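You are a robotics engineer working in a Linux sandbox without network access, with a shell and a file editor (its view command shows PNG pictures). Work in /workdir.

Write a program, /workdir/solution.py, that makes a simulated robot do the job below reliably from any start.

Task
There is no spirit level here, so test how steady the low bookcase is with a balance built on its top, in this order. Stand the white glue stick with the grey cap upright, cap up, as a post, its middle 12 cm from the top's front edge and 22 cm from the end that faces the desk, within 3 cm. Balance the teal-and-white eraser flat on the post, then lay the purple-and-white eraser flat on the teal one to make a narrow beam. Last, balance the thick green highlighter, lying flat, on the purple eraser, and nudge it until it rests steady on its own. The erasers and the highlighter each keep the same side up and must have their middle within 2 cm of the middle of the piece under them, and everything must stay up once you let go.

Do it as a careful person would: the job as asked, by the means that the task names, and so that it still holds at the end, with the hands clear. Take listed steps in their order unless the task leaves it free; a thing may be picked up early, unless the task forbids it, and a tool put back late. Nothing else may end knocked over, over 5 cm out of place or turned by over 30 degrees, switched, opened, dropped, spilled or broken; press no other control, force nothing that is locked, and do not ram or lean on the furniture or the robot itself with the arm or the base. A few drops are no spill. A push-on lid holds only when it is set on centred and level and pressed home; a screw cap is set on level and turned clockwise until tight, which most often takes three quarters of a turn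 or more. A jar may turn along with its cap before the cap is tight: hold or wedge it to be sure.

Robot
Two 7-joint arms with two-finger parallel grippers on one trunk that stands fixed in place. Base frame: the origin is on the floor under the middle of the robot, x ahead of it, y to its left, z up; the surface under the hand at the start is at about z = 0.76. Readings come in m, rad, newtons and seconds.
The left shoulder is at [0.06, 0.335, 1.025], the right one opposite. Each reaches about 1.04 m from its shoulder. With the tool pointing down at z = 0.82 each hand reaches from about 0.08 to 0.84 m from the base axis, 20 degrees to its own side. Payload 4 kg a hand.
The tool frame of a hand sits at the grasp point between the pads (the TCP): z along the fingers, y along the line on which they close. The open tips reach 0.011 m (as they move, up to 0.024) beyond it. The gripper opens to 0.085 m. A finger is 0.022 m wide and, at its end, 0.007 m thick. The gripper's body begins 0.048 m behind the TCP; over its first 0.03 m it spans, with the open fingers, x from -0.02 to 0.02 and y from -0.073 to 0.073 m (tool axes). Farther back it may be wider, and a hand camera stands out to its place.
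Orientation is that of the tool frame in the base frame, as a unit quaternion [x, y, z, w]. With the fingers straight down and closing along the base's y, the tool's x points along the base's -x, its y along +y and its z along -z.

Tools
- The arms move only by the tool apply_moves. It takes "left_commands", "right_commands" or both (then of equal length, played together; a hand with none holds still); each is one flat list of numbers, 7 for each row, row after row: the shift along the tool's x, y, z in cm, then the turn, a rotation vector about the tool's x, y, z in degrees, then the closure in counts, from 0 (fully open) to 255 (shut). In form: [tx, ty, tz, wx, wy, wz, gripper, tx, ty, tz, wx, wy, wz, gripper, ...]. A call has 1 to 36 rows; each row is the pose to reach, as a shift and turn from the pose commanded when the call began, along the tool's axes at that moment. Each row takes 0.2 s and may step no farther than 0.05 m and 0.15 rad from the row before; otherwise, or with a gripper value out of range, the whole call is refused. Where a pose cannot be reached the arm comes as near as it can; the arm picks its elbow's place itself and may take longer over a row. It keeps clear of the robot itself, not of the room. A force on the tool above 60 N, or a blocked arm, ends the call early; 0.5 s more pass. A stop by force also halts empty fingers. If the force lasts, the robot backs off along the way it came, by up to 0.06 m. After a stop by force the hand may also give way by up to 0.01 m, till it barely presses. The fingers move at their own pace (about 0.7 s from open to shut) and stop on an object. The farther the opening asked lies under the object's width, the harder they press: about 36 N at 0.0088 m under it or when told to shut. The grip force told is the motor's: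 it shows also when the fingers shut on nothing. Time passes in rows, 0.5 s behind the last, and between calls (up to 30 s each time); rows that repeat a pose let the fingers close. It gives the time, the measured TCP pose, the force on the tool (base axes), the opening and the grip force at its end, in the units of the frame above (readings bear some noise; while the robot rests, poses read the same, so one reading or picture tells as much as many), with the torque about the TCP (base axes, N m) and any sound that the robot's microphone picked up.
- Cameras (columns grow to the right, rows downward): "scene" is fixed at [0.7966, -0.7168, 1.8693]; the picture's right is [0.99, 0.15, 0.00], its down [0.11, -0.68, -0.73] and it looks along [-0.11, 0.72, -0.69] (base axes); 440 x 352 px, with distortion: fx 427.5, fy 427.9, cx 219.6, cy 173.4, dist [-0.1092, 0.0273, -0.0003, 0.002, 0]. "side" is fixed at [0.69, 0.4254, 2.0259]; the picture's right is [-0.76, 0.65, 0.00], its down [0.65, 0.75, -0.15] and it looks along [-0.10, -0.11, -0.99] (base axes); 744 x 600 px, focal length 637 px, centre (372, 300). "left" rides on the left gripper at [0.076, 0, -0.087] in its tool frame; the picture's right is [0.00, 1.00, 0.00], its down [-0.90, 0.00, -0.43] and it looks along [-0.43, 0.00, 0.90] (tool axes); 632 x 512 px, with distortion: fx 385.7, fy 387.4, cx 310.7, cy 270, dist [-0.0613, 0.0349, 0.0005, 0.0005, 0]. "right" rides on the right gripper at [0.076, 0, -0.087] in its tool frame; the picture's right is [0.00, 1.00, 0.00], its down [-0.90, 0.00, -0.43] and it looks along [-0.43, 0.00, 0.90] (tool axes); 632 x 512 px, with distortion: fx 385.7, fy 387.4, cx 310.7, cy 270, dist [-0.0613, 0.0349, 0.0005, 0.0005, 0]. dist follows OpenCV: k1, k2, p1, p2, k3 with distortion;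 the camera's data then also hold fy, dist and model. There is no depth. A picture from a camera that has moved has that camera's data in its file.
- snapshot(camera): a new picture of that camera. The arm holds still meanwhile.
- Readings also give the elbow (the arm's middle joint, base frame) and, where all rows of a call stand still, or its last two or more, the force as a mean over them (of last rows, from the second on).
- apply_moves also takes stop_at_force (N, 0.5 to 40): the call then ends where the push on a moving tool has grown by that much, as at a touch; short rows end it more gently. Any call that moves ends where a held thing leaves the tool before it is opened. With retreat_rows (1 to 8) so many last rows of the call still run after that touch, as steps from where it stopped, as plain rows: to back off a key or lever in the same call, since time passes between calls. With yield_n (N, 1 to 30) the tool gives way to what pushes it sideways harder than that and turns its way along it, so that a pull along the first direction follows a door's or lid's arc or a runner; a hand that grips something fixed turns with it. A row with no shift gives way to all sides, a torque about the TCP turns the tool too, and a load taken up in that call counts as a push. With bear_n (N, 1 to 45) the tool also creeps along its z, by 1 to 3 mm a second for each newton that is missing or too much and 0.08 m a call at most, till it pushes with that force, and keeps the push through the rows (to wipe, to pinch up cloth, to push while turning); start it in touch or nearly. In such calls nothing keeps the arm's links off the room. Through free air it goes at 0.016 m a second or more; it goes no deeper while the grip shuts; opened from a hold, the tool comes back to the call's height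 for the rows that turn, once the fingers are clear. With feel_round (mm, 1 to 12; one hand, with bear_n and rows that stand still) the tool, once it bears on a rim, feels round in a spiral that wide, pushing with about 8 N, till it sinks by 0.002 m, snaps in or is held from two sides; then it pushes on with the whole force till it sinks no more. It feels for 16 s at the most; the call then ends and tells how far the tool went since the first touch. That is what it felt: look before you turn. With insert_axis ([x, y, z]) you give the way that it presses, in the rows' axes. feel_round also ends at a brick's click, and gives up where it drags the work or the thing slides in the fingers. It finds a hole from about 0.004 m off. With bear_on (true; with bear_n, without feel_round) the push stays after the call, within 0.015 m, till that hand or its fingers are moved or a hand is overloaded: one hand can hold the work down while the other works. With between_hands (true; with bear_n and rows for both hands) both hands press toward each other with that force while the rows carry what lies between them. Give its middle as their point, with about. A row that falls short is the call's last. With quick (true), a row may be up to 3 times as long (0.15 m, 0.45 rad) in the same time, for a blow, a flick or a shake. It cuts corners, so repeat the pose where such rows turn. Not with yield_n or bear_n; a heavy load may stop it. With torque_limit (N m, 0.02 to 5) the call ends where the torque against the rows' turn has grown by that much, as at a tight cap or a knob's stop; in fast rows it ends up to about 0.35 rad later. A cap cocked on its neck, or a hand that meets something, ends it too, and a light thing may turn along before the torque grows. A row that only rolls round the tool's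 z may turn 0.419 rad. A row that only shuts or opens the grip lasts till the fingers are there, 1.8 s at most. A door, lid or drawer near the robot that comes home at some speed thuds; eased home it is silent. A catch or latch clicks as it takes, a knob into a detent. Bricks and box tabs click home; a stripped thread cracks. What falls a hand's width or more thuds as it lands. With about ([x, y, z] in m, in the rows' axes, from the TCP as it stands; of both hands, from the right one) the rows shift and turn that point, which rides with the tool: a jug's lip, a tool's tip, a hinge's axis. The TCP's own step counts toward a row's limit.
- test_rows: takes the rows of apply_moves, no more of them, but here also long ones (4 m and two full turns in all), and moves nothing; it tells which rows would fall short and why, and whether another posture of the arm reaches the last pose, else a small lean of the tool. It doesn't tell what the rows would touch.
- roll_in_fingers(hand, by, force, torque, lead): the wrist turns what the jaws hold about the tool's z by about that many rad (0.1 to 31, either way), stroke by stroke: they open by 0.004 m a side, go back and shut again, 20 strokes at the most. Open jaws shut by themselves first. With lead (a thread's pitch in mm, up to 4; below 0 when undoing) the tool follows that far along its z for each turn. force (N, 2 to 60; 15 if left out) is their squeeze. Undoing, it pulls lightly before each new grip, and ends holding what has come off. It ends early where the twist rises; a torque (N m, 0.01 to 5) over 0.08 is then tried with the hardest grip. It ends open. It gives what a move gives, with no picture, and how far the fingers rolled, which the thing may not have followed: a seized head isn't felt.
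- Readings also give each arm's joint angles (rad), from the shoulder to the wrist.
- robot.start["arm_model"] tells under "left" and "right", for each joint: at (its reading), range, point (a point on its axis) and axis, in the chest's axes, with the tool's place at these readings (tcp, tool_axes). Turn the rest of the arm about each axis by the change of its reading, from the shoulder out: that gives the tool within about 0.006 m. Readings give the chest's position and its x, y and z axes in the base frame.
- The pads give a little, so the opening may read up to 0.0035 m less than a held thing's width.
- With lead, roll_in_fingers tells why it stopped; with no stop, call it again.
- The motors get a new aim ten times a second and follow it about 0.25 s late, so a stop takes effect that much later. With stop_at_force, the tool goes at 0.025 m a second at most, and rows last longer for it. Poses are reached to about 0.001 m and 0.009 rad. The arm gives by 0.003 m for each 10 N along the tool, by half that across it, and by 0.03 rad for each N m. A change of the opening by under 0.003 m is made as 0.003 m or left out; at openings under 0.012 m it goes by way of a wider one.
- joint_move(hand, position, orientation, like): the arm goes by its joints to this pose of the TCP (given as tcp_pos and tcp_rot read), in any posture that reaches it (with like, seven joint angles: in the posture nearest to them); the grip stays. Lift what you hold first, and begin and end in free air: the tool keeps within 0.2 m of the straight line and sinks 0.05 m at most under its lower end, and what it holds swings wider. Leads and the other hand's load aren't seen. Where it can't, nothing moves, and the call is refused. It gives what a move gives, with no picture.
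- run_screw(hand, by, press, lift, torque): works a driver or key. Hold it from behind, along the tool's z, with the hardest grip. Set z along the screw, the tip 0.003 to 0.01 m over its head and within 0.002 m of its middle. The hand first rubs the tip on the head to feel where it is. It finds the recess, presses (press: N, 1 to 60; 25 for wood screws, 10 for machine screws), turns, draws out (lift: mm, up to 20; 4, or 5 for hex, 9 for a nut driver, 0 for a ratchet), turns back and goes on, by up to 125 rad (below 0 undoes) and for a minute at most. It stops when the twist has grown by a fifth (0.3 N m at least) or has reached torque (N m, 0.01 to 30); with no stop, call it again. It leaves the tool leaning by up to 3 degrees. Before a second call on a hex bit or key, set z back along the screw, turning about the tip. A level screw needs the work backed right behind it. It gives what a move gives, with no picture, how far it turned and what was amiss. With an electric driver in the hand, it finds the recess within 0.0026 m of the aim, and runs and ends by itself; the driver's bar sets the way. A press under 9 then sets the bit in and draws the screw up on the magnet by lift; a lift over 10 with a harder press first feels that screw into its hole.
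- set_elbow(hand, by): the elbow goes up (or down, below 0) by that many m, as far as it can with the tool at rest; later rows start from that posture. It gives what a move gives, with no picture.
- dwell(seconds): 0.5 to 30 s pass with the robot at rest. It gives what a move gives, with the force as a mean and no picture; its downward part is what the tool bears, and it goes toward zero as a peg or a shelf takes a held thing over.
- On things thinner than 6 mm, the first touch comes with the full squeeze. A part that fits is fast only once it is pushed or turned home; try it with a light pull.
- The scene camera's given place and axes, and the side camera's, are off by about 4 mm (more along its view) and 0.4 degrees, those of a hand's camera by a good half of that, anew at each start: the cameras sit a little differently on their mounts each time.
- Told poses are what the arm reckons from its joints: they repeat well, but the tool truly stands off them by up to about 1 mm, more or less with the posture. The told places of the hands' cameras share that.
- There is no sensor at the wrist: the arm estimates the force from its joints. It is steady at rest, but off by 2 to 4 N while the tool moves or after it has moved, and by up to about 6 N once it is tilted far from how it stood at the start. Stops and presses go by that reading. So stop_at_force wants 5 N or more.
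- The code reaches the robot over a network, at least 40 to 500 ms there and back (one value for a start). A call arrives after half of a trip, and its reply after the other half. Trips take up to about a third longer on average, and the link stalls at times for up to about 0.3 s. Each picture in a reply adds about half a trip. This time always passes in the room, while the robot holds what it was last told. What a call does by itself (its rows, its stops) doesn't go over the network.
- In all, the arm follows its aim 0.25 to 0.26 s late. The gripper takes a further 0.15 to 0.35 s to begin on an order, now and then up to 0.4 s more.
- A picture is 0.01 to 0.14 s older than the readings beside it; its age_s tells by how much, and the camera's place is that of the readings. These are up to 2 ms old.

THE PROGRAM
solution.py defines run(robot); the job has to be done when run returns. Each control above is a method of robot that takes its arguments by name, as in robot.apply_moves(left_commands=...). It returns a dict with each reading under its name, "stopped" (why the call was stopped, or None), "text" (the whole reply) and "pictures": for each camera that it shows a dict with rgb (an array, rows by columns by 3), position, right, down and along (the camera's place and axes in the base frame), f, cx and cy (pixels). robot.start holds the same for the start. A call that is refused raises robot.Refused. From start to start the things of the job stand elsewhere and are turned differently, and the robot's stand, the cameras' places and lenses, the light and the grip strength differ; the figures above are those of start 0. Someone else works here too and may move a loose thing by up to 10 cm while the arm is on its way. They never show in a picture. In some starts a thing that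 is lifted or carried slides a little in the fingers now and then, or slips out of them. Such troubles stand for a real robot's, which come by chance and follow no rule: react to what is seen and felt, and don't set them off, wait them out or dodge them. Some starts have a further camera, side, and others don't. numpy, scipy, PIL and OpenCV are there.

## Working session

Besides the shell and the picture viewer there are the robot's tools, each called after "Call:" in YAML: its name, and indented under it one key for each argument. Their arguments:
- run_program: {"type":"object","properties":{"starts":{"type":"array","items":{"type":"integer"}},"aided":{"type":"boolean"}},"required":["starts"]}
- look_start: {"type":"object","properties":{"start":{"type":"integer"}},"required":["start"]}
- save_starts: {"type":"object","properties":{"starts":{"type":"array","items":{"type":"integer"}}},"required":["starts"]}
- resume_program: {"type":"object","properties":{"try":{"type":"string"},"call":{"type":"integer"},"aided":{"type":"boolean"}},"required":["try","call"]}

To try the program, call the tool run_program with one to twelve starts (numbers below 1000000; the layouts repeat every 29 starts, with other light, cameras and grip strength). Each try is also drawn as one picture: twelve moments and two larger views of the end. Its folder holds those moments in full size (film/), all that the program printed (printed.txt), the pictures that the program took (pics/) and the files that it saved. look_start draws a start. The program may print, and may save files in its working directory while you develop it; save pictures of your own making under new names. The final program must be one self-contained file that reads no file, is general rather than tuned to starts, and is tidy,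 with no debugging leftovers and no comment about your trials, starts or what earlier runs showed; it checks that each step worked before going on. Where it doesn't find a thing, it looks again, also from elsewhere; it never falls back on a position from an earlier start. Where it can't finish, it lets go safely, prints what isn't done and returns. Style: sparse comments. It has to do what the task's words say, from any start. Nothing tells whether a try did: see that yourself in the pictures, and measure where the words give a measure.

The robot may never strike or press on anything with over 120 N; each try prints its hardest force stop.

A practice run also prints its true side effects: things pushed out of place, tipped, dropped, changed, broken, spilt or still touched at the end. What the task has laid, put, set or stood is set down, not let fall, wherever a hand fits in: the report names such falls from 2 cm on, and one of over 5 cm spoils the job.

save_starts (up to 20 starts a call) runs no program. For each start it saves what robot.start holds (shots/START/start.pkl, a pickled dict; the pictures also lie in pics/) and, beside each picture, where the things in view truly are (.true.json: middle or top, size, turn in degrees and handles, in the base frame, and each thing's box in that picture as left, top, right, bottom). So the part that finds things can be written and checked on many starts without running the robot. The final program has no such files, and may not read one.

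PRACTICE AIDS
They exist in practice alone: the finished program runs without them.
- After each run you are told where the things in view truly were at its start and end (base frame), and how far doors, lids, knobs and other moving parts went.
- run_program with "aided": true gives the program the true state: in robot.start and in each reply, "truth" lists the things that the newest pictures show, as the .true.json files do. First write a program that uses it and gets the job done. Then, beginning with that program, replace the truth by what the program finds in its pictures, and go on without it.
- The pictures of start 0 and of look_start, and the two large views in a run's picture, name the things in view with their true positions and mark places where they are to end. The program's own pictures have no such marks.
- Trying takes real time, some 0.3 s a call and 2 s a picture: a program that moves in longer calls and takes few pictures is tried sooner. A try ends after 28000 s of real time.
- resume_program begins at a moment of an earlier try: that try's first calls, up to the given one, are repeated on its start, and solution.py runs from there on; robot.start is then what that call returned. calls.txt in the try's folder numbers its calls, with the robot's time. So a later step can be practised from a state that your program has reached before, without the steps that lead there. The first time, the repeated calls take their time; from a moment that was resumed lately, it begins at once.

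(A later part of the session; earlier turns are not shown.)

```bash
cd /workdir && ls && cat part1.py
```

```text
aided1.py
base.py
calib.pkl
core.py
core_v1.py
d2.py
dbg.py
ds.py
dv.py
exp.py
lm.py
mk.sh
mont.py
pads.pkl
part1.py
part2.py
part3.py
part4.py
pics
runs
shots
solution.py
start0
t1.py
t10.py
t11.py
t12.py
t13.py
t14.py
t15.py
t16.py
t2.py
t20.py
t21.py
t22.py
t23.py
t24.py
t25.pkl
t25.py
t25b.py
t26.py
t3.py
t4.py
t5.py
t6.py
t7.py
t8.py
t9.py
v
vis.py
vis0.py
"""Builds the balance on the low bookcase with the left arm, guided by its hand camera."""
import copy
import heapq
import itertools

import cv2
import numpy as np
from scipy import ndimage, optimize
from scipy.spatial.transform import Rotation as Rot

rad = np.radians
norm = np.linalg.norm
UP = np.array([0.0, 0.0, 1.0])
FROM_FRONT, FROM_END = 0.12, 0.22
SHOULDER = np.array([0.06, 0.335, 1.025])
UPPER_ARM, FOREARM, HAND, REACH = 0.4208, 0.3143, 0.31, 0.72
FULL_GAP, SQUEEZE = 0.0853, 0.005
TRAVEL_HEIGHT, CARRY_HEIGHT, TIP_HEIGHT = 0.19, 0.02, 0.0025
OTHER, WOOD, DESK, DARK, PALE, TEAL, PURPLE, GREEN = range(8)


class Trouble(Exception):
    """A step did not work out; it may be tried again."""


# Geometry

def heading(angle):
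    return np.array([np.cos(angle), np.sin(angle), 0.0])


def bearing(vector):
    return np.arctan2(vector[1], vector[0])


def wrapped(angle):
    return (angle + np.pi) % (2 * np.pi) - np.pi


def turn(vector):
    return Rot.from_rotvec(vector).as_matrix()


def apart(first, second):
    """The level distance between points."""
    return norm((first - second)[..., :2], axis=-1)


def lattice(origin, first, second, counts):
    i, j = np.meshgrid(np.arange(counts[0]), np.arange(counts[1]), indexing="ij")
    return origin + i[..., None] * first + j[..., None] * second


class Pose:
    def __init__(self, pos, rot):
        self.pos, self.rot = np.array(pos, float), np.array(rot, float)

    def __call__(self, points):
        return self.pos + np.asarray(points) @ self.rot.T

    def __mul__(self, other):
        return Pose(self(other.pos), self.rot @ other.rot)

    def inverse(self):
        return Pose(-self.pos @ self.rot, self.rot.T)

    def shifted(self, by):
        return Pose(self.pos + by, self.rot)

    def at_height(self, z):
        return Pose([*self.pos[:2], z], self.rot)

    def turned(self, vector, about):
        return Pose(about + turn(vector) @ (self.pos - about), turn(vector) @ self.rot)

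    def rolled(self, angle):
        return Pose(self.pos, self.rot @ turn([angle, 0, 0]))

    def turn_to(self, other):
        return Rot.from_matrix(other.rot @ self.rot.T).as_rotvec()

    def is_near(self, other, distance, angle):
        return norm(other.pos - self.pos) < distance and norm(self.turn_to(other)) < angle

    def way_to(self, other, step, swing):
        """Evenly spaced poses on the straight way to the other pose."""
        shift, spin = other.pos - self.pos, self.turn_to(other)
        count = int(np.ceil(max(norm(shift) / step, norm(spin) / swing, 1)))
        return [Pose(self.pos + shift * k / count, turn(spin * k / count) @ self.rot) for k in range(1, count + 1)]


def tool_axes(azimuth, tilt):
    """Fingers leaning from straight down towards the azimuth, jaws level, camera on top."""
    z = np.sin(tilt) * heading(azimuth) - np.cos(tilt) * UP
    x = np.cos(tilt) * heading(azimuth) + np.sin(tilt) * UP
    return np.column_stack([x, np.cross(z, x), z])


def outward_at(point):
    return bearing(point - SHOULDER)


def fingertip(gap):
    """How far the tips reach beyond the TCP at this opening."""
    return np.sqrt(0.05716**2 - (gap / 2 - 0.0049) ** 2) - 0.03203


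def lowest_edge(gap):
    """Midway between the corners of the pads that hang lowest on a leaning hand, in the tool frame."""
    return np.array([-0.011, 0, fingertip(gap)])


def hand_boxes(gap):
    """Pads, fingers, links, wrist, connector and camera: least and most x, |y| and z in the tool frame."""
    g, tip = gap / 2, fingertip(gap)
    return np.array([[(-0.011, g, tip - 0.038), (0.011, g + 0.008, tip)],
                     [(-0.012, g, tip - 0.04), (0.012, g + 0.02, tip - 0.012)],
                     [(-0.02, 0, -0.08), (0.02, max(g + 0.034, 0.06), tip - 0.038)],
                     [(-0.045, 0, -0.33), (0.045, 0.045, -0.07)],
                     [(-0.062, 0, -0.15), (0, 0.025, -0.09)],
                     [(0.04, 0, -0.15), (0.108, 0.03, -0.075)]])


def hand_corners(tool, gap):
    """The eight corners of each of the hand's boxes."""
    boxes = hand_boxes(gap)
    boxes[:, 0, 1] = -boxes[:, 1, 1]
    return tool(boxes[:, list(itertools.product((0, 1), repeat=3)), range(3)])


def box_distance(points, low, high):
    return norm(np.maximum(np.maximum(low - points, points - high), 0), axis=-1)


def arm_strain(tool):
    """A cost for bringing the elbow-up arm near full stretch, a straight wrist or the end of the wrist's roll."""
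    line = tool([0, 0, -HAND]) - SHOULDER
    reach = norm(line)
    if not 0.25 < reach < REACH:
        return np.inf
    slope = np.arcsin(line[2] / reach) - np.arccos((reach**2 + FOREARM**2 - UPPER_ARM**2) / (2 * reach * FOREARM))
    x, y, z = (np.cos(slope) * heading(bearing(line)) + np.sin(slope) * UP) @ tool.rot
    bend, roll = np.arctan2(np.hypot(x, y), z), abs(np.arctan2(y, x))
    if bend < 0.12 or roll > 2.6:
        return np.inf
    return 10 * max(0, reach - 0.67) + 3 * max(0, 0.35 - bend) + max(0, roll - 2)


def ranked(options, extra):
    """Yields (cost, option) pairs from the cheapest on; the `extra` cost is worked out only where it matters."""
    heap = [(cost, n, False, option) for n, (cost, option) in enumerate(options)]
    heapq.heapify(heap)
    while heap:
        cost, n, complete, option = heapq.heappop(heap)
        if complete:
            yield cost, option
        elif (total := cost + extra(option)) < np.inf:
            heapq.heappush(heap, (total, n, True, option))


def cheapest(options, extra):
    return next(ranked(options, extra), (np.inf, None))


# Pictures

def chroma(rgb):
    log = np.log(rgb + 6)
    return log[..., 0] - log[..., 1], log[..., 2] - log[..., 1]


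def across(tangents, outward):
    normals = np.c_[-tangents[:, 1], tangents[:, 0]]
    normals /= norm(normals, axis=1)[:, None] + 1e-12
    return normals * np.sign((normals * outward).sum(1))[:, None]


class View:
    """A picture of the hand camera, with the tool's pose and opening at that moment."""

    def __init__(self, picture, tool, gap):
        self.tool, self.gap = tool, gap
        self.rgb = np.asarray(picture["rgb"], np.float32)
        self.focal = np.array([picture["f"], picture.get("fy", picture["f"])])
        self.middle = np.array([picture["cx"], picture["cy"]])
        self.dist = np.array(picture.get("dist", np.zeros(5)), float)
        axes = np.column_stack([picture[k] for k in ("right", "down", "along")])
        self.told = self.camera = Pose(picture["position"], Rot.from_matrix(axes).as_matrix())

    def mask_fingers(self):
        self.open = np.ones(self.rgb.shape[:2], np.uint8)
        g, tip = self.gap / 2, fingertip(self.gap)
        pad = [(0.0117, g - 0.0005, tip + 0.001), (0.0117, g + 0.009, tip + 0.001), (0.012, g + 0.015, tip - 0.012),
               (0.0117, g - 0.0005, tip - 0.039), (0.013, g + 0.021, tip - 0.039)]
        links = [(0.016, g + 0.001, tip - 0.038), (0.016, g + 0.034, tip - 0.036),
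                 (0.021, g + 0.001, tip - 0.044), (0.021, 0.005, -0.07), (0.021, 0.075, -0.06)]
        for part, side in itertools.product((pad, links), (1, -1)):
            self.mask(self.tool([(s * x, side * y, z) for x, y, z in part for s in (1, -1)]))

    def mask(self, corners):
        pixels = np.round(np.clip(self.project(corners), -3000, 3000)).astype(np.int32)
        cv2.fillConvexPoly(self.open, cv2.convexHull(pixels), 0)

    def without(self, bodies):
        view = copy.copy(self)
        view.open = self.open.copy()
        for corners in bodies:
            view.mask(corners)
        return view

    def classify(self, wood):
        """Colour classes, taken relative to the top's wood so that the colour cast drops out."""
        smooth = cv2.GaussianBlur(self.rgb, (0, 0), 0.7)
        u, v = chroma(smooth)
        u, v = u - wood[0], v - wood[1]
        light, paleness = smooth.max(-1), v - u
        brown = np.float32((paleness > -0.25) & (paleness < 0.39))
        sheen = cv2.blur(paleness * brown, (71, 71)) / (cv2.blur(brown, (71, 71)) + 1e-3)
        level = np.median(light[brown > 0]) if brown.sum() > 2000 else 140
        self.label = np.select(
            [(u < -0.75) & (v > 0.17), (u < -0.55) & (v <= 0.17), (v > 0.6) & (u > -0.35), light < 0.4 * level,
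             paleness > np.clip(sheen + 0.2, 0.24, 0.39), (v < -0.3) & (light > level), brown > 0],
            [TEAL, GREEN, PURPLE, DARK, PALE, DESK, WOOD], OTHER).astype(np.uint8)

    def project(self, points):
        p = (points - self.camera.pos) @ self.camera.rot
        depth = np.maximum(p[..., 2], 1e-3)
        x, y = p[..., 0] / depth, p[..., 1] / depth
        k1, k2, p1, p2 = self.dist[:4]
        r2 = np.minimum(x * x + y * y, 1.5)
        k = 1 + k1 * r2 + k2 * r2 * r2
        u = x * k + 2 * p1 * x * y + p2 * (r2 + 2 * x * x)
        v = y * k + p1 * (r2 + 2 * y * y) + 2 * p2 * x * y
        return np.stack([u, v], -1) * self.focal + self.middle

    def on_plane(self, pixels, z):
        flat = (np.asarray(pixels, float).reshape(-1, 1, 2) - self.middle) / self.focal
        flat = cv2.undistortPoints(flat, np.eye(3), self.dist).reshape(-1, 2)
        rays = np.c_[flat, np.ones(len(flat))] @ self.camera.rot.T
        return self.camera.pos + rays * ((z - self.camera.pos[2]) / np.minimum(rays[:, 2], -1e-3))[:, None]

    @staticmethod
    def sample(image, pixels):
        where = np.clip(pixels, -9, 9999).astype(np.float32)
        mode = cv2.INTER_NEAREST if image.dtype == np.uint8 else cv2.INTER_LINEAR
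        values = cv2.remap(image, where.reshape(-1, where.shape[-2], 2), None, mode)
        return values.reshape(where.shape[:-1] + image.shape[2:])

    def shows(self, pixels):
        return self.sample(self.open, pixels) > 0

    def edges(self, pixels, normals, reach, inside=None):
        """The offset of the best colour step along each normal, with the class `inside` behind it if given."""
        steps = np.arange(-reach - 3, reach + 3.1, 0.5)
        lines = pixels[:, None] + steps[None, :, None] * normals[:, None]
        slope = norm(ndimage.gaussian_filter1d(self.sample(self.rgb, lines), 1.3, axis=1, order=1), axis=2)
        before, here, after = slope[:, 4:-6], slope[:, 5:-5], slope[:, 6:-4]
        merit = here * ((here >= before) & (here >= after) & (here > 2))
        if inside is not None:
            seen, same = self.shows(lines), self.sample(self.label, lines) == inside[:, None]
            pale_on_pale = 0.1 * (inside == PALE)[:, None] * (here > 5)
            merit *= (seen[:, :-10] & seen[:, 9:-1] & same[:, :-10]) * np.where(same[:, 10:], pale_on_pale, 1)
        best = np.arange(len(pixels)), merit.argmax(1)
        bend = np.maximum(2 * here[best] - before[best] - after[best], 1e-6)
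        found = merit[best] > 0
        return np.where(found, steps[5:-5][best[1]] + 0.25 * (after[best] - before[best]) / bend, 0), found


class Camera:
    """What holds for all pictures: the camera's seat on the hand, its true mounting and the wood's colour."""

    def __init__(self, views):
        seats = [view.tool.inverse() * view.told for view in views]
        self.seat = Pose(np.mean([s.pos for s in seats], axis=0), Rot.from_matrix([s.rot for s in seats]).mean().as_matrix())
        u, v = chroma(np.array([cv2.blur(view.rgb, (3, 3))[::4, ::4] for view in views]))
        brown = (u > 0.15) & (u < 0.55) & (v > -0.75) & (v < -0.3)
        if brown.mean() < 0.02:
            raise Trouble("the bookcase is not in view")
        self.wood = np.median(u[brown]), np.median(v[brown])
        self.mount = self.mount_from_pads(views)

    def prepare(self, view):
        view.tool, view.camera = view.told * self.seat.inverse(), view.told * self.mount
        view.mask_fingers()
        view.classify(self.wood)
        return view

    def mount_from_pads(self, views):
        """Corrects the told camera pose by where the light upper faces of the finger pads show."""
        view = copy.copy(views[0])
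        view.rgb, view.camera = np.median([v.rgb for v in views], axis=0), self.seat
        inner, outer = view.gap / 2 + 0.0013, view.gap / 2 + 0.00635
        back, front = fingertip(view.gap) - 0.0378, fingertip(view.gap) - 0.00385
        borders = []
        for s in (1, -1):
            for z in np.linspace(back, front, 14)[1:-1]:
                borders += [(0.011, s * inner, z, 0, -s, 0), (0.011, s * outer, z, 0, s, 0)]
            for y in np.linspace(inner, outer, 9)[2:-2]:
                borders += [(0.011, s * y, back, 0, 0, -1), (0.011, s * y, front, 0, 0, 1)]
        points, outward = np.hsplit(np.array(borders), 2)
        shifts = np.stack(np.meshgrid(*[np.arange(-0.009, 0.0091, 0.0006)] * 3), -1).reshape(-1, 1, 3)
        light = np.log(view.rgb.sum(-1) + 20)
        within, without = (view.sample(light, view.project((points + s * outward)[outward[:, 2] <= 0] - shifts))
                           for s in (-0.0007, 0.0007))
        contrast = np.clip(within - without, -0.4, 0.4).mean(1)
        x = np.r_[shifts[contrast.argmax(), 0] @ self.seat.rot, 0, 0, 0]

        def seen(x, points):
            view.camera = self.seat * Pose(x[:3], turn(x[3:]))
            return view.project(points)

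        def misfit(x):
            errors = ((seen(x, points) - pixels) * normals).sum(1) - offsets
            return np.r_[errors[found] / 0.25, x[:3] / 0.0025, x[3:] / 0.004]

        for reach in (3, 2, 2):
            pixels = seen(x, points)
            normals = across(seen(x, points + 1e-4 * np.cross(outward, [1, 0, 0])) - pixels,
                             seen(x, points + 1e-4 * outward) - pixels)
            offsets, found = view.edges(pixels, normals, reach)
            x = optimize.least_squares(misfit, x, loss="soft_l1", x_scale=0.002).x
        return Pose(x[:3], turn(x[3:]))


# The bookcase

def grain_match(views, points):
    """How well the wood grain of the views agrees when they are laid onto these points."""
    maps = []
    for view in views:
        pixels = view.project(points)
        valid = cv2.erode(np.float32(view.shows(pixels) & (view.sample(view.label, pixels) == WOOD)), np.ones((3, 3)))
        light = np.log(view.sample(view.rgb, pixels).sum(-1) + 20) * valid
        fine, coarse = (cv2.GaussianBlur(light, (0, 0), s) / (cv2.GaussianBlur(valid, (0, 0), s) + 1e-6) for s in (0.7, 3))
        grain = (fine - coarse) * valid
        maps.append(grain / np.sqrt(cv2.blur(grain * grain, (11, 11)) + 2e-5))
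    return sum(a * b for a, b in itertools.combinations(maps, 2))


def labels_at(views, points):
    """Each view's class at these points, and whether it sees them at all."""
    pixels = [view.project(points) for view in views]
    seen = np.array([view.shows(p) for view, p in zip(views, pixels)])
    return np.array([view.sample(view.label, p) for view, p in zip(views, pixels)]) * seen, seen


def dark_at(views, points):
    labels, seen = labels_at(views, points)
    return ((labels == DARK) | ~seen).all(0) & (seen.sum(0) > 1)


class Top:
    """The bookcase's top, measured from its front corner by the desk, and what is fixed on and behind it."""

    def __init__(self, views):
        self.find_height(views)
        cell = 0.002
        points = lattice(np.array([0.25, -0.8, self.z]), [cell, 0, 0], [0, cell, 0], (500, 900))
        labels, _ = labels_at(views, points)
        wood = (labels == WOOD).sum(0)
        match = np.clip(grain_match(views, points) / np.maximum(wood * (wood - 1) / 2, 1), -1, 1)
        parts, count = ndimage.label(ndimage.binary_opening(cv2.blur(match, (9, 9)) > 0.17, iterations=3))
        spots = points[parts == np.bincount(parts.ravel())[1:].argmax() + 1] if count else []
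        desk = points[(labels == DESK).any(0)]
        if len(spots) * cell**2 < 0.04 or len(desk) * cell**2 < 0.005:
            raise Trouble("the bookcase's top or the desk is not in view")
        self.find_outline(views, spots, desk)
        self.fixtures = np.vstack([*self.fan_and_cords(views, points), self.plugs(views)])

    def find_height(self, views):
        """Sweeps a level plane through the views; the grain agrees where it meets the top."""
        wood = [np.argwhere(view.label * view.open == WOOD)[::50, ::-1] for view in views]
        spots = [view.on_plane(pixels, view.camera.pos[2] - 0.4) for view, pixels in zip(views, wood) if len(pixels)]
        low, high = np.percentile(np.vstack(spots)[:, :2], (3, 97), axis=0)
        heights = np.arange(0.6, min(view.tool.pos[2] for view in views) - 0.08, 0.004)
        for cell in (0.003, 0.0012):
            counts = np.clip((high - low) / cell, 20, 700).astype(int)
            self.z = max(heights, key=lambda z: grain_match(
                views, lattice(np.r_[low, z], [cell, 0, 0], [0, cell, 0], counts)).sum())
            heights = self.z + np.arange(-0.004, 0.0041, 0.0005)

    def find_outline(self, views, spots, desk):
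        def bounds(direction):
            counts, bins = np.histogram(spots @ direction, np.arange(-1.5, 1.5, 0.003))
            slope = ndimage.gaussian_filter1d(counts.astype(float), 2, order=1)
            return np.ptp(slope), bins[slope.argmax()], bins[slope.argmin()]

        def edge(outward, onward, rough):
            """Strength and place of the best colour step that all views share near a rough bound."""
            first, last = np.percentile(spots @ onward, (2, 98))
            start = self.z * UP + (rough - 0.04) * outward + first * onward
            points = lattice(start, 0.001 * outward, 0.004 * onward, (81, int((last - first) / 0.004)))
            strength = 0
            for view in views:
                pixels = view.project(points)
                colour, seen = np.log(view.sample(view.rgb, pixels) + 20), view.shows(pixels)
                step = norm(ndimage.gaussian_filter1d(colour, 1.5, axis=0, order=1), axis=2)[4:-4]
                on_wood = view.sample(view.label, pixels)[:-8] == WOOD
                strength += (np.tanh(step / 0.1) * (seen[:-8] & seen[8:] & on_wood)).sum(1)
            return strength.max(), rough - 0.036 + 0.001 * strength.argmax()

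        rough = max(rad(np.arange(-40, 40, 0.7) + 0.35), key=lambda a: bounds(heading(a))[0])
        angle = max(rough + rad(np.arange(-3, 3.1, 0.25)),
                    key=lambda a: edge(heading(a), heading(a + np.pi / 2), bounds(heading(a))[2])[0])
        inward, onward = heading(angle), heading(angle + np.pi / 2)
        onward *= np.sign(np.median(spots @ onward) - np.median(desk @ onward))
        front = -edge(-inward, onward, -bounds(inward)[1])[1]
        end = -edge(-onward, inward, -bounds(onward)[1])[1]
        self.depth = edge(inward, onward, bounds(inward)[2])[1] - front
        self.length = (spots @ onward).max() - end
        self.axes, self.corner = np.array([inward, onward]), front * inward + end * onward

    def fan_and_cords(self, views, points):
        dark = dark_at(views, points) & self.holds(points, 0)
        solid = ndimage.binary_opening(ndimage.binary_closing(dark, iterations=4), iterations=6)
        yield points[dark & ~solid][::2] + 0.007 * UP
        parts, count = ndimage.label(solid)
        ring = np.array([heading(a) for a in rad(np.arange(0, 360, 5))])
        for n in range(count):
            middle, radius = cv2.minEnclosingCircle(np.float32(points[parts == n + 1][:, :2]))
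            foot = np.r_[middle, self.z]
            for height, share in ((0.01, 1), (0.025, 1), (0.05, 0.8), (0.09, 0.5)):
                yield foot + height * UP + share * radius * ring
            # The fan's head overhangs its foot.
            for a in rad(np.arange(-80, 50, 7)):
                yield foot + radius * (2.5 * UP + 1.42 * (np.sin(a) * UP + np.cos(a) * ring))

    def plugs(self, views):
        points = lattice(self.at(self.depth - 0.015, -0.05, 0.03), 0.006 * self.axes[1], 0.006 * UP, (140, 35))
        return points[ndimage.binary_dilation(dark_at(views, points))] - 0.02 * self.axes[0]

    def at(self, from_front, from_end, height=0.0):
        return self.corner + [from_front, from_end] @ self.axes + (self.z + height) * UP

    def measure(self, points):
        return np.moveaxis((points - self.corner) @ self.axes.T, -1, 0)

    def holds(self, points, margin):
        """Whether points lie over the top, at least `margin` from its front, back and desk end."""
        x, y = self.measure(points)
        return (x > margin) & (x < self.depth - margin) & (y > margin) & (y < self.length + 0.15)
```

```bash
cd /workdir && cat part2.py
```

```text
# The pieces

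class Piece:
    """A bar along its own x, made of coloured bands and perhaps lettered on its upper side, which is +z.

    Each band is a colour and a profile of (x, how much thinner than `size` on every side).
    The lettering is given as points on it and points on the blank surface beside it."""

    def __init__(self, name, size, is_round, bands, lettering=None):
        self.name, self.size, self.is_round, self.lettering = name, np.array(size), is_round, lettering
        circle = np.array([heading(a)[:2] for a in np.linspace(0, 2 * np.pi, 32, endpoint=False)])
        ring = circle if is_round else np.array([(1, 1), (-1, 1), (-1, -1), (1, -1)])

        def rings(ring, profile):
            return np.vstack([np.c_[np.full(len(ring), x), ring * (self.size[1:] / 2 - less)] for x, less in profile])

        self.bands = [(colour, rings(ring, profile)) for colour, profile in bands]
        self.corners = np.vstack([corners for _, corners in self.bands])
        self.skin = rings(circle[::4] if is_round else np.sign(np.round(circle[::4])),
                          [(x, 0) for x in np.linspace(-0.5, 0.5, 15) * size[0]])

    def half_extent(self, rot, direction=UP):
        x, y, z = np.abs(direction @ rot) * self.size / 2
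        return x + (np.hypot(y, z) if self.is_round else y + z)

    def bottom(self, pose):
        return pose.pos[2] - self.half_extent(pose.rot)

    def resting(self, pose, z):
        return pose.at_height(z + self.half_extent(pose.rot))

    def levelled(self, rot):
        """The nearest attitude in which the piece rests on a level surface."""
        if self.is_round and not on_end(rot):
            leaning, true = rot[:, 0], heading(bearing(rot[:, 0]))
        else:
            axis = np.abs(rot[2]).argmax()
            leaning, true = rot[:, axis], UP * np.sign(rot[2, axis])
        return Rot.align_vectors([true], [leaning])[0].as_matrix() @ rot

    def upper_side(self, rot):
        """Where the side points that has to end up: the lettering, or else the cap."""
        return rot[:, 2 if self.lettering else 0]

    def is_right_way_up(self, rot, within):
        return self.upper_side(rot)[2] > np.cos(rad(within))

    def outline(self, view, pose):
        """Points on the visible borders of the bands, with their picture normals and inner colours."""
        eye = pose.inverse()(view.camera.pos)
        spacing = max(1.5, 0.002 * view.focal[0] / norm(eye))
        points, normals, colours = [], [], []
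        for n, (colour, corners) in enumerate(self.bands):
            pixels = view.project(pose(corners))
            hull = cv2.convexHull(np.float32(pixels), returnPoints=False)[:, 0]
            after = np.roll(hull, -1)
            sides = pixels[after] - pixels[hull]
            way = np.r_[0, np.cumsum(norm(sides, axis=1))]
            at = np.linspace(0, way[-1], int(np.clip(way[-1] / spacing, 6, 200)) + 2)[1:-1]
            k = np.clip(np.searchsorted(way, at) - 1, 0, len(hull) - 1)
            part = ((at - way[k]) / (np.diff(way)[k] + 1e-9))[:, None]
            border = (1 - part) * corners[hull[k]] + part * corners[after[k]]
            first, last = corners[0, 0], corners[-1, 0]
            hidden = (n > 0 and eye[0] < first) & (border[:, 0] < first + 1e-6)
            hidden |= (n < len(self.bands) - 1 and eye[0] > last) & (border[:, 0] > last - 1e-6)
            points.append(border[~hidden])
            normals.append(across(sides[k], pixels[hull[k]] - pixels.mean(0))[~hidden])
            colours.append(np.full(len(points[-1]), colour))
        return np.vstack(points), np.vstack(normals), np.concatenate(colours)

    def fit(self, views, guess, shift, swing, axes):
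        """Adjusts the guess to the edges seen; `shift` and `swing` are its doubts along the axes.

        Returns the pose and the share of its outline in view that the pictures bear out."""
        x = np.zeros(6)

        def pose_at(x):
            return Pose(guess.pos + axes @ (x[:3] * shift), turn(axes @ (x[3:] * swing)) @ guess.rot)

        def misfit(x):
            pose = pose_at(x)
            return np.concatenate([((v.project(pose(p)) - e) * n).sum(1) for v, p, n, e in matches])

        for reach in (8, 4, 2):
            matches, in_view = [], 0
            for view in views:
                points, normals, colours = self.outline(view, pose_at(x))
                pixels = view.project(pose_at(x)(points))
                offsets, found = view.edges(pixels, normals, reach, colours)
                in_view += (view.shows(pixels + 2 * normals) & view.shows(pixels - 2 * normals)).sum()
                matches.append((view, points[found], normals[found], (pixels + offsets[:, None] * normals)[found]))
            for scale in np.geomspace(reach, 0.7, 4):
                errors = misfit(x)
                slopes = np.column_stack([misfit(x + d) - errors for d in 0.01 * np.eye(6)]) / 0.01
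                weighted = slopes.T * 0.25 / (1 + (errors / scale) ** 2)
                x = x - np.linalg.solve(weighted @ slopes + np.eye(6), weighted @ errors + x)
        return pose_at(x), (np.abs(misfit(x)) < 1.5).sum() / max(in_view, 25)

    def fit_resting(self, views, guess):
        """Like fit, for a piece that rests level at the guess's height."""
        pose, support = self.fit(views, guess, (0.006, 0.006, 0.002), (0.004, 0.004, 0.15), np.eye(3))
        return Pose(pose.pos, self.levelled(pose.rot)).at_height(guess.pos[2]), support

    def fit_held(self, view, guess):
        """Like fit, for a piece between the jaws."""
        return self.fit([view], guess, (0.002, 0.001, 0.002), (0.005, 0.05, 0.02), view.tool.rot)

    def share_in(self, view, pose):
        return view.shows(view.project(pose(self.skin))).mean()

    def sign_of_lettering(self, views, pose):
        """Above zero if the lettering shows where the pose has it, below if it is missing, zero if out of sight."""
        signs = []
        for view in views:
            eye = pose.inverse()(view.camera.pos) - self.lettering[0].mean(0)
            pixels = [view.project(pose(points)) for points in self.lettering]
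            seen = [view.shows(p) for p in pixels]
            if norm(eye) < min(0.33, 3 * eye[2]) and min(s.mean() for s in seen) > 0.5:
                letters, blank = (view.sample(view.rgb, p)[s].mean(0) for p, s in zip(pixels, seen))
                hue = blank - blank.mean()
                signs.append(0.82 - letters @ hue / (blank @ hue + 1))
        return np.mean(signs) if signs else 0.0

    def by_lettering(self, views, pose):
        """The pose, rolled so that its upper side is where the lettering is."""
        if not self.lettering:
            return pose
        poses = [pose.rolled(a) for a in rad(np.arange(0, 360, 2 if self.is_round else 180))]
        signs = [self.sign_of_lettering(views, other) for other in poses]
        if max(signs) > 0:
            return poses[np.argmax(signs)]
        return poses[len(poses) // 2] if signs[0] < 0 else pose


def on_end(rot):
    return abs(rot[2, 0]) > 0.7


def eraser(name, colour):
    bands = [(PALE, [(-0.031, 0.0009), (-0.0298, 0.0003)]), (colour, [(-0.0298, 0), (0.0081, 0)]),
             (PALE, [(0.0081, 0.0003), (0.0298, 0.0003), (0.0308, 0.0009)])]
    lettering = [np.array([(x, y, 0.0058) for x in np.linspace(-0.024, 0.003, 28) for y in lines])
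                 for lines in ((-0.001, 0, 0.001), (-0.007, -0.006, 0.006, 0.007))]
    return Piece(name, (0.062, 0.0223, 0.0116), False, bands, lettering)


def highlighter():
    bands = [(PALE, [(-0.0612, 0.0012), (-0.0604, 0.0005), (-0.053, 0.0005)]),
             (GREEN, [(-0.053, 0.0005), (0.0162, 0.0005)]), (PALE, [(0.0162, 0.0003), (0.0188, 0.0003)]),
             (GREEN, [(0.0188, 0), (0.057, 0), (0.0612, 0.0028)])]
    lettering = [np.array([(x, y, 0.0079) for x in stretch for y in (-0.0018, -0.0011, -0.0004)])
                 for stretch in (np.r_[-0.025:-0.012:14j], np.r_[-0.041:-0.03:7j, -0.007:0.004:7j])]
    return Piece("highlighter", (0.122, 0.017, 0.017), True, bands, lettering)


def glue_stick():
    profile = [(-0.0485, 0.002), (-0.047, 0.0003), (0.0085, 0), (0.0455, 0), (0.0475, 0.001), (0.0485, 0.003)]
    return Piece("glue stick", (0.097, 0.0252, 0.0252), True, [(PALE, profile)])


GLUE, HIGHLIGHTER = glue_stick(), highlighter()
ORDER = [GLUE, eraser("teal eraser", TEAL), eraser("purple eraser", PURPLE), HIGHLIGHTER]


def resting_poses(piece, z):
    """The ways in which a piece can rest on a level surface at height z."""
    ways = [np.eye(3)] if piece.is_round else [np.eye(3), turn([np.pi / 2, 0, 0])]
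    rots = [turn(yaw * UP) @ way for way in ways for yaw in rad(np.arange(0, 360, 10))]
    if piece is GLUE:
        rots[18:] = [turn([0, -np.pi / 2, 0])]
    return [piece.resting(Pose([0, 0, 0], rot), z) for rot in rots]


def guesses(piece, view, top, z):
    """Rough places at height z over the top where the piece's colours and outline suit this view, best first."""
    colour, corners = max(piece.bands, key=lambda band: np.ptp(band[1][:, 0]))
    key = np.array([-0.03 if piece is GLUE else corners[:, 0].mean(), 0, 0])
    pixels = np.argwhere(cv2.erode(np.uint8(view.label * view.open == colour), np.ones((5, 5))))[:, ::-1]
    if not len(pixels):
        return []
    spots = view.on_plane(pixels, z + 0.012)
    keep = np.unique(np.round(spots[:, :2] / 0.0025) @ [1e4, 1], return_index=True)[1]
    keep = keep[top.holds(spots[keep], -0.01)]
    pixels, spots = pixels[keep], spots[keep]
    tiles = np.round(spots[:, :2] / 0.04) @ [1e4, 1]
    poses, best = resting_poses(piece, z), []
    for tile in np.unique(tiles):
        here = pixels[tiles == tile]
        margin = 0.0025 * view.focal[0] / norm(spots[tiles == tile][0] - view.camera.pos)
        scored = []
        for pose in poses:
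            places = view.on_plane(here, pose(key)[2]) - pose.rot @ key
            model = Pose(places.mean(0), pose.rot)
            points, normals, colours = (part[::3] for part in piece.outline(view, model))
            border = view.project(model(points)) - view.project(model(key)) + here[:, None]
            inner, outer = (view.sample(view.label, border + s * normals) == colours for s in (-margin, margin))
            seen = view.shows(border)
            score = (inner * (0.3 + ~outer) * seen).sum(1) / np.maximum(seen.sum(1), 0.8 * len(points))
            score *= top.holds(places, 0.004)
            scored.append((score.max(), Pose(places[score.argmax()], pose.rot)))
        best += [scored[-1]] * (piece is GLUE) + sorted(scored, key=lambda s: -s[0])[:2]
    return [pose for score, pose in sorted(best, key=lambda s: -s[0])[:8] if score > 0.4]


def cap_shade(views, pose):
    """How much darker the glue stick's +x end is than its body, as a log ratio."""
    shades, line = [], np.outer([0.014, 0.02, 0.026, -0.014, -0.02, -0.026], [1, 0, 0])
    for view in views:
        eye = pose.inverse()(view.camera.pos) * [0, 1, 1]
        pixels = view.project(pose(line + 0.012 * eye / norm(eye)))
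        if view.shows(pixels).all():
            light = np.log(view.sample(view.rgb, pixels).sum(-1) + 20)
            shades.append(np.median(light[3:]) - np.median(light[:3]))
    return np.median(shades) if shades else 0.0


def search(piece, views, top, z):
    """Where the piece rests at height z over the top according to these views, or None."""
    fits = [piece.fit_resting(views, guess) for view in views for guess in guesses(piece, view, top, z)]
    for pose, support in sorted(fits, key=lambda fit: -fit[1]):
        if support < 0.55:
            break
        if max(piece.share_in(view, pose) for view in views) < 0.8:
            continue
        if piece is not GLUE:
            return piece.by_lettering(views, pose)
        shade = cap_shade(views, pose)
        if abs(shade) > 0.12:
            return pose if shade > 0 else pose * Pose([0, 0, 0], turn(np.pi * UP))
    return None
```

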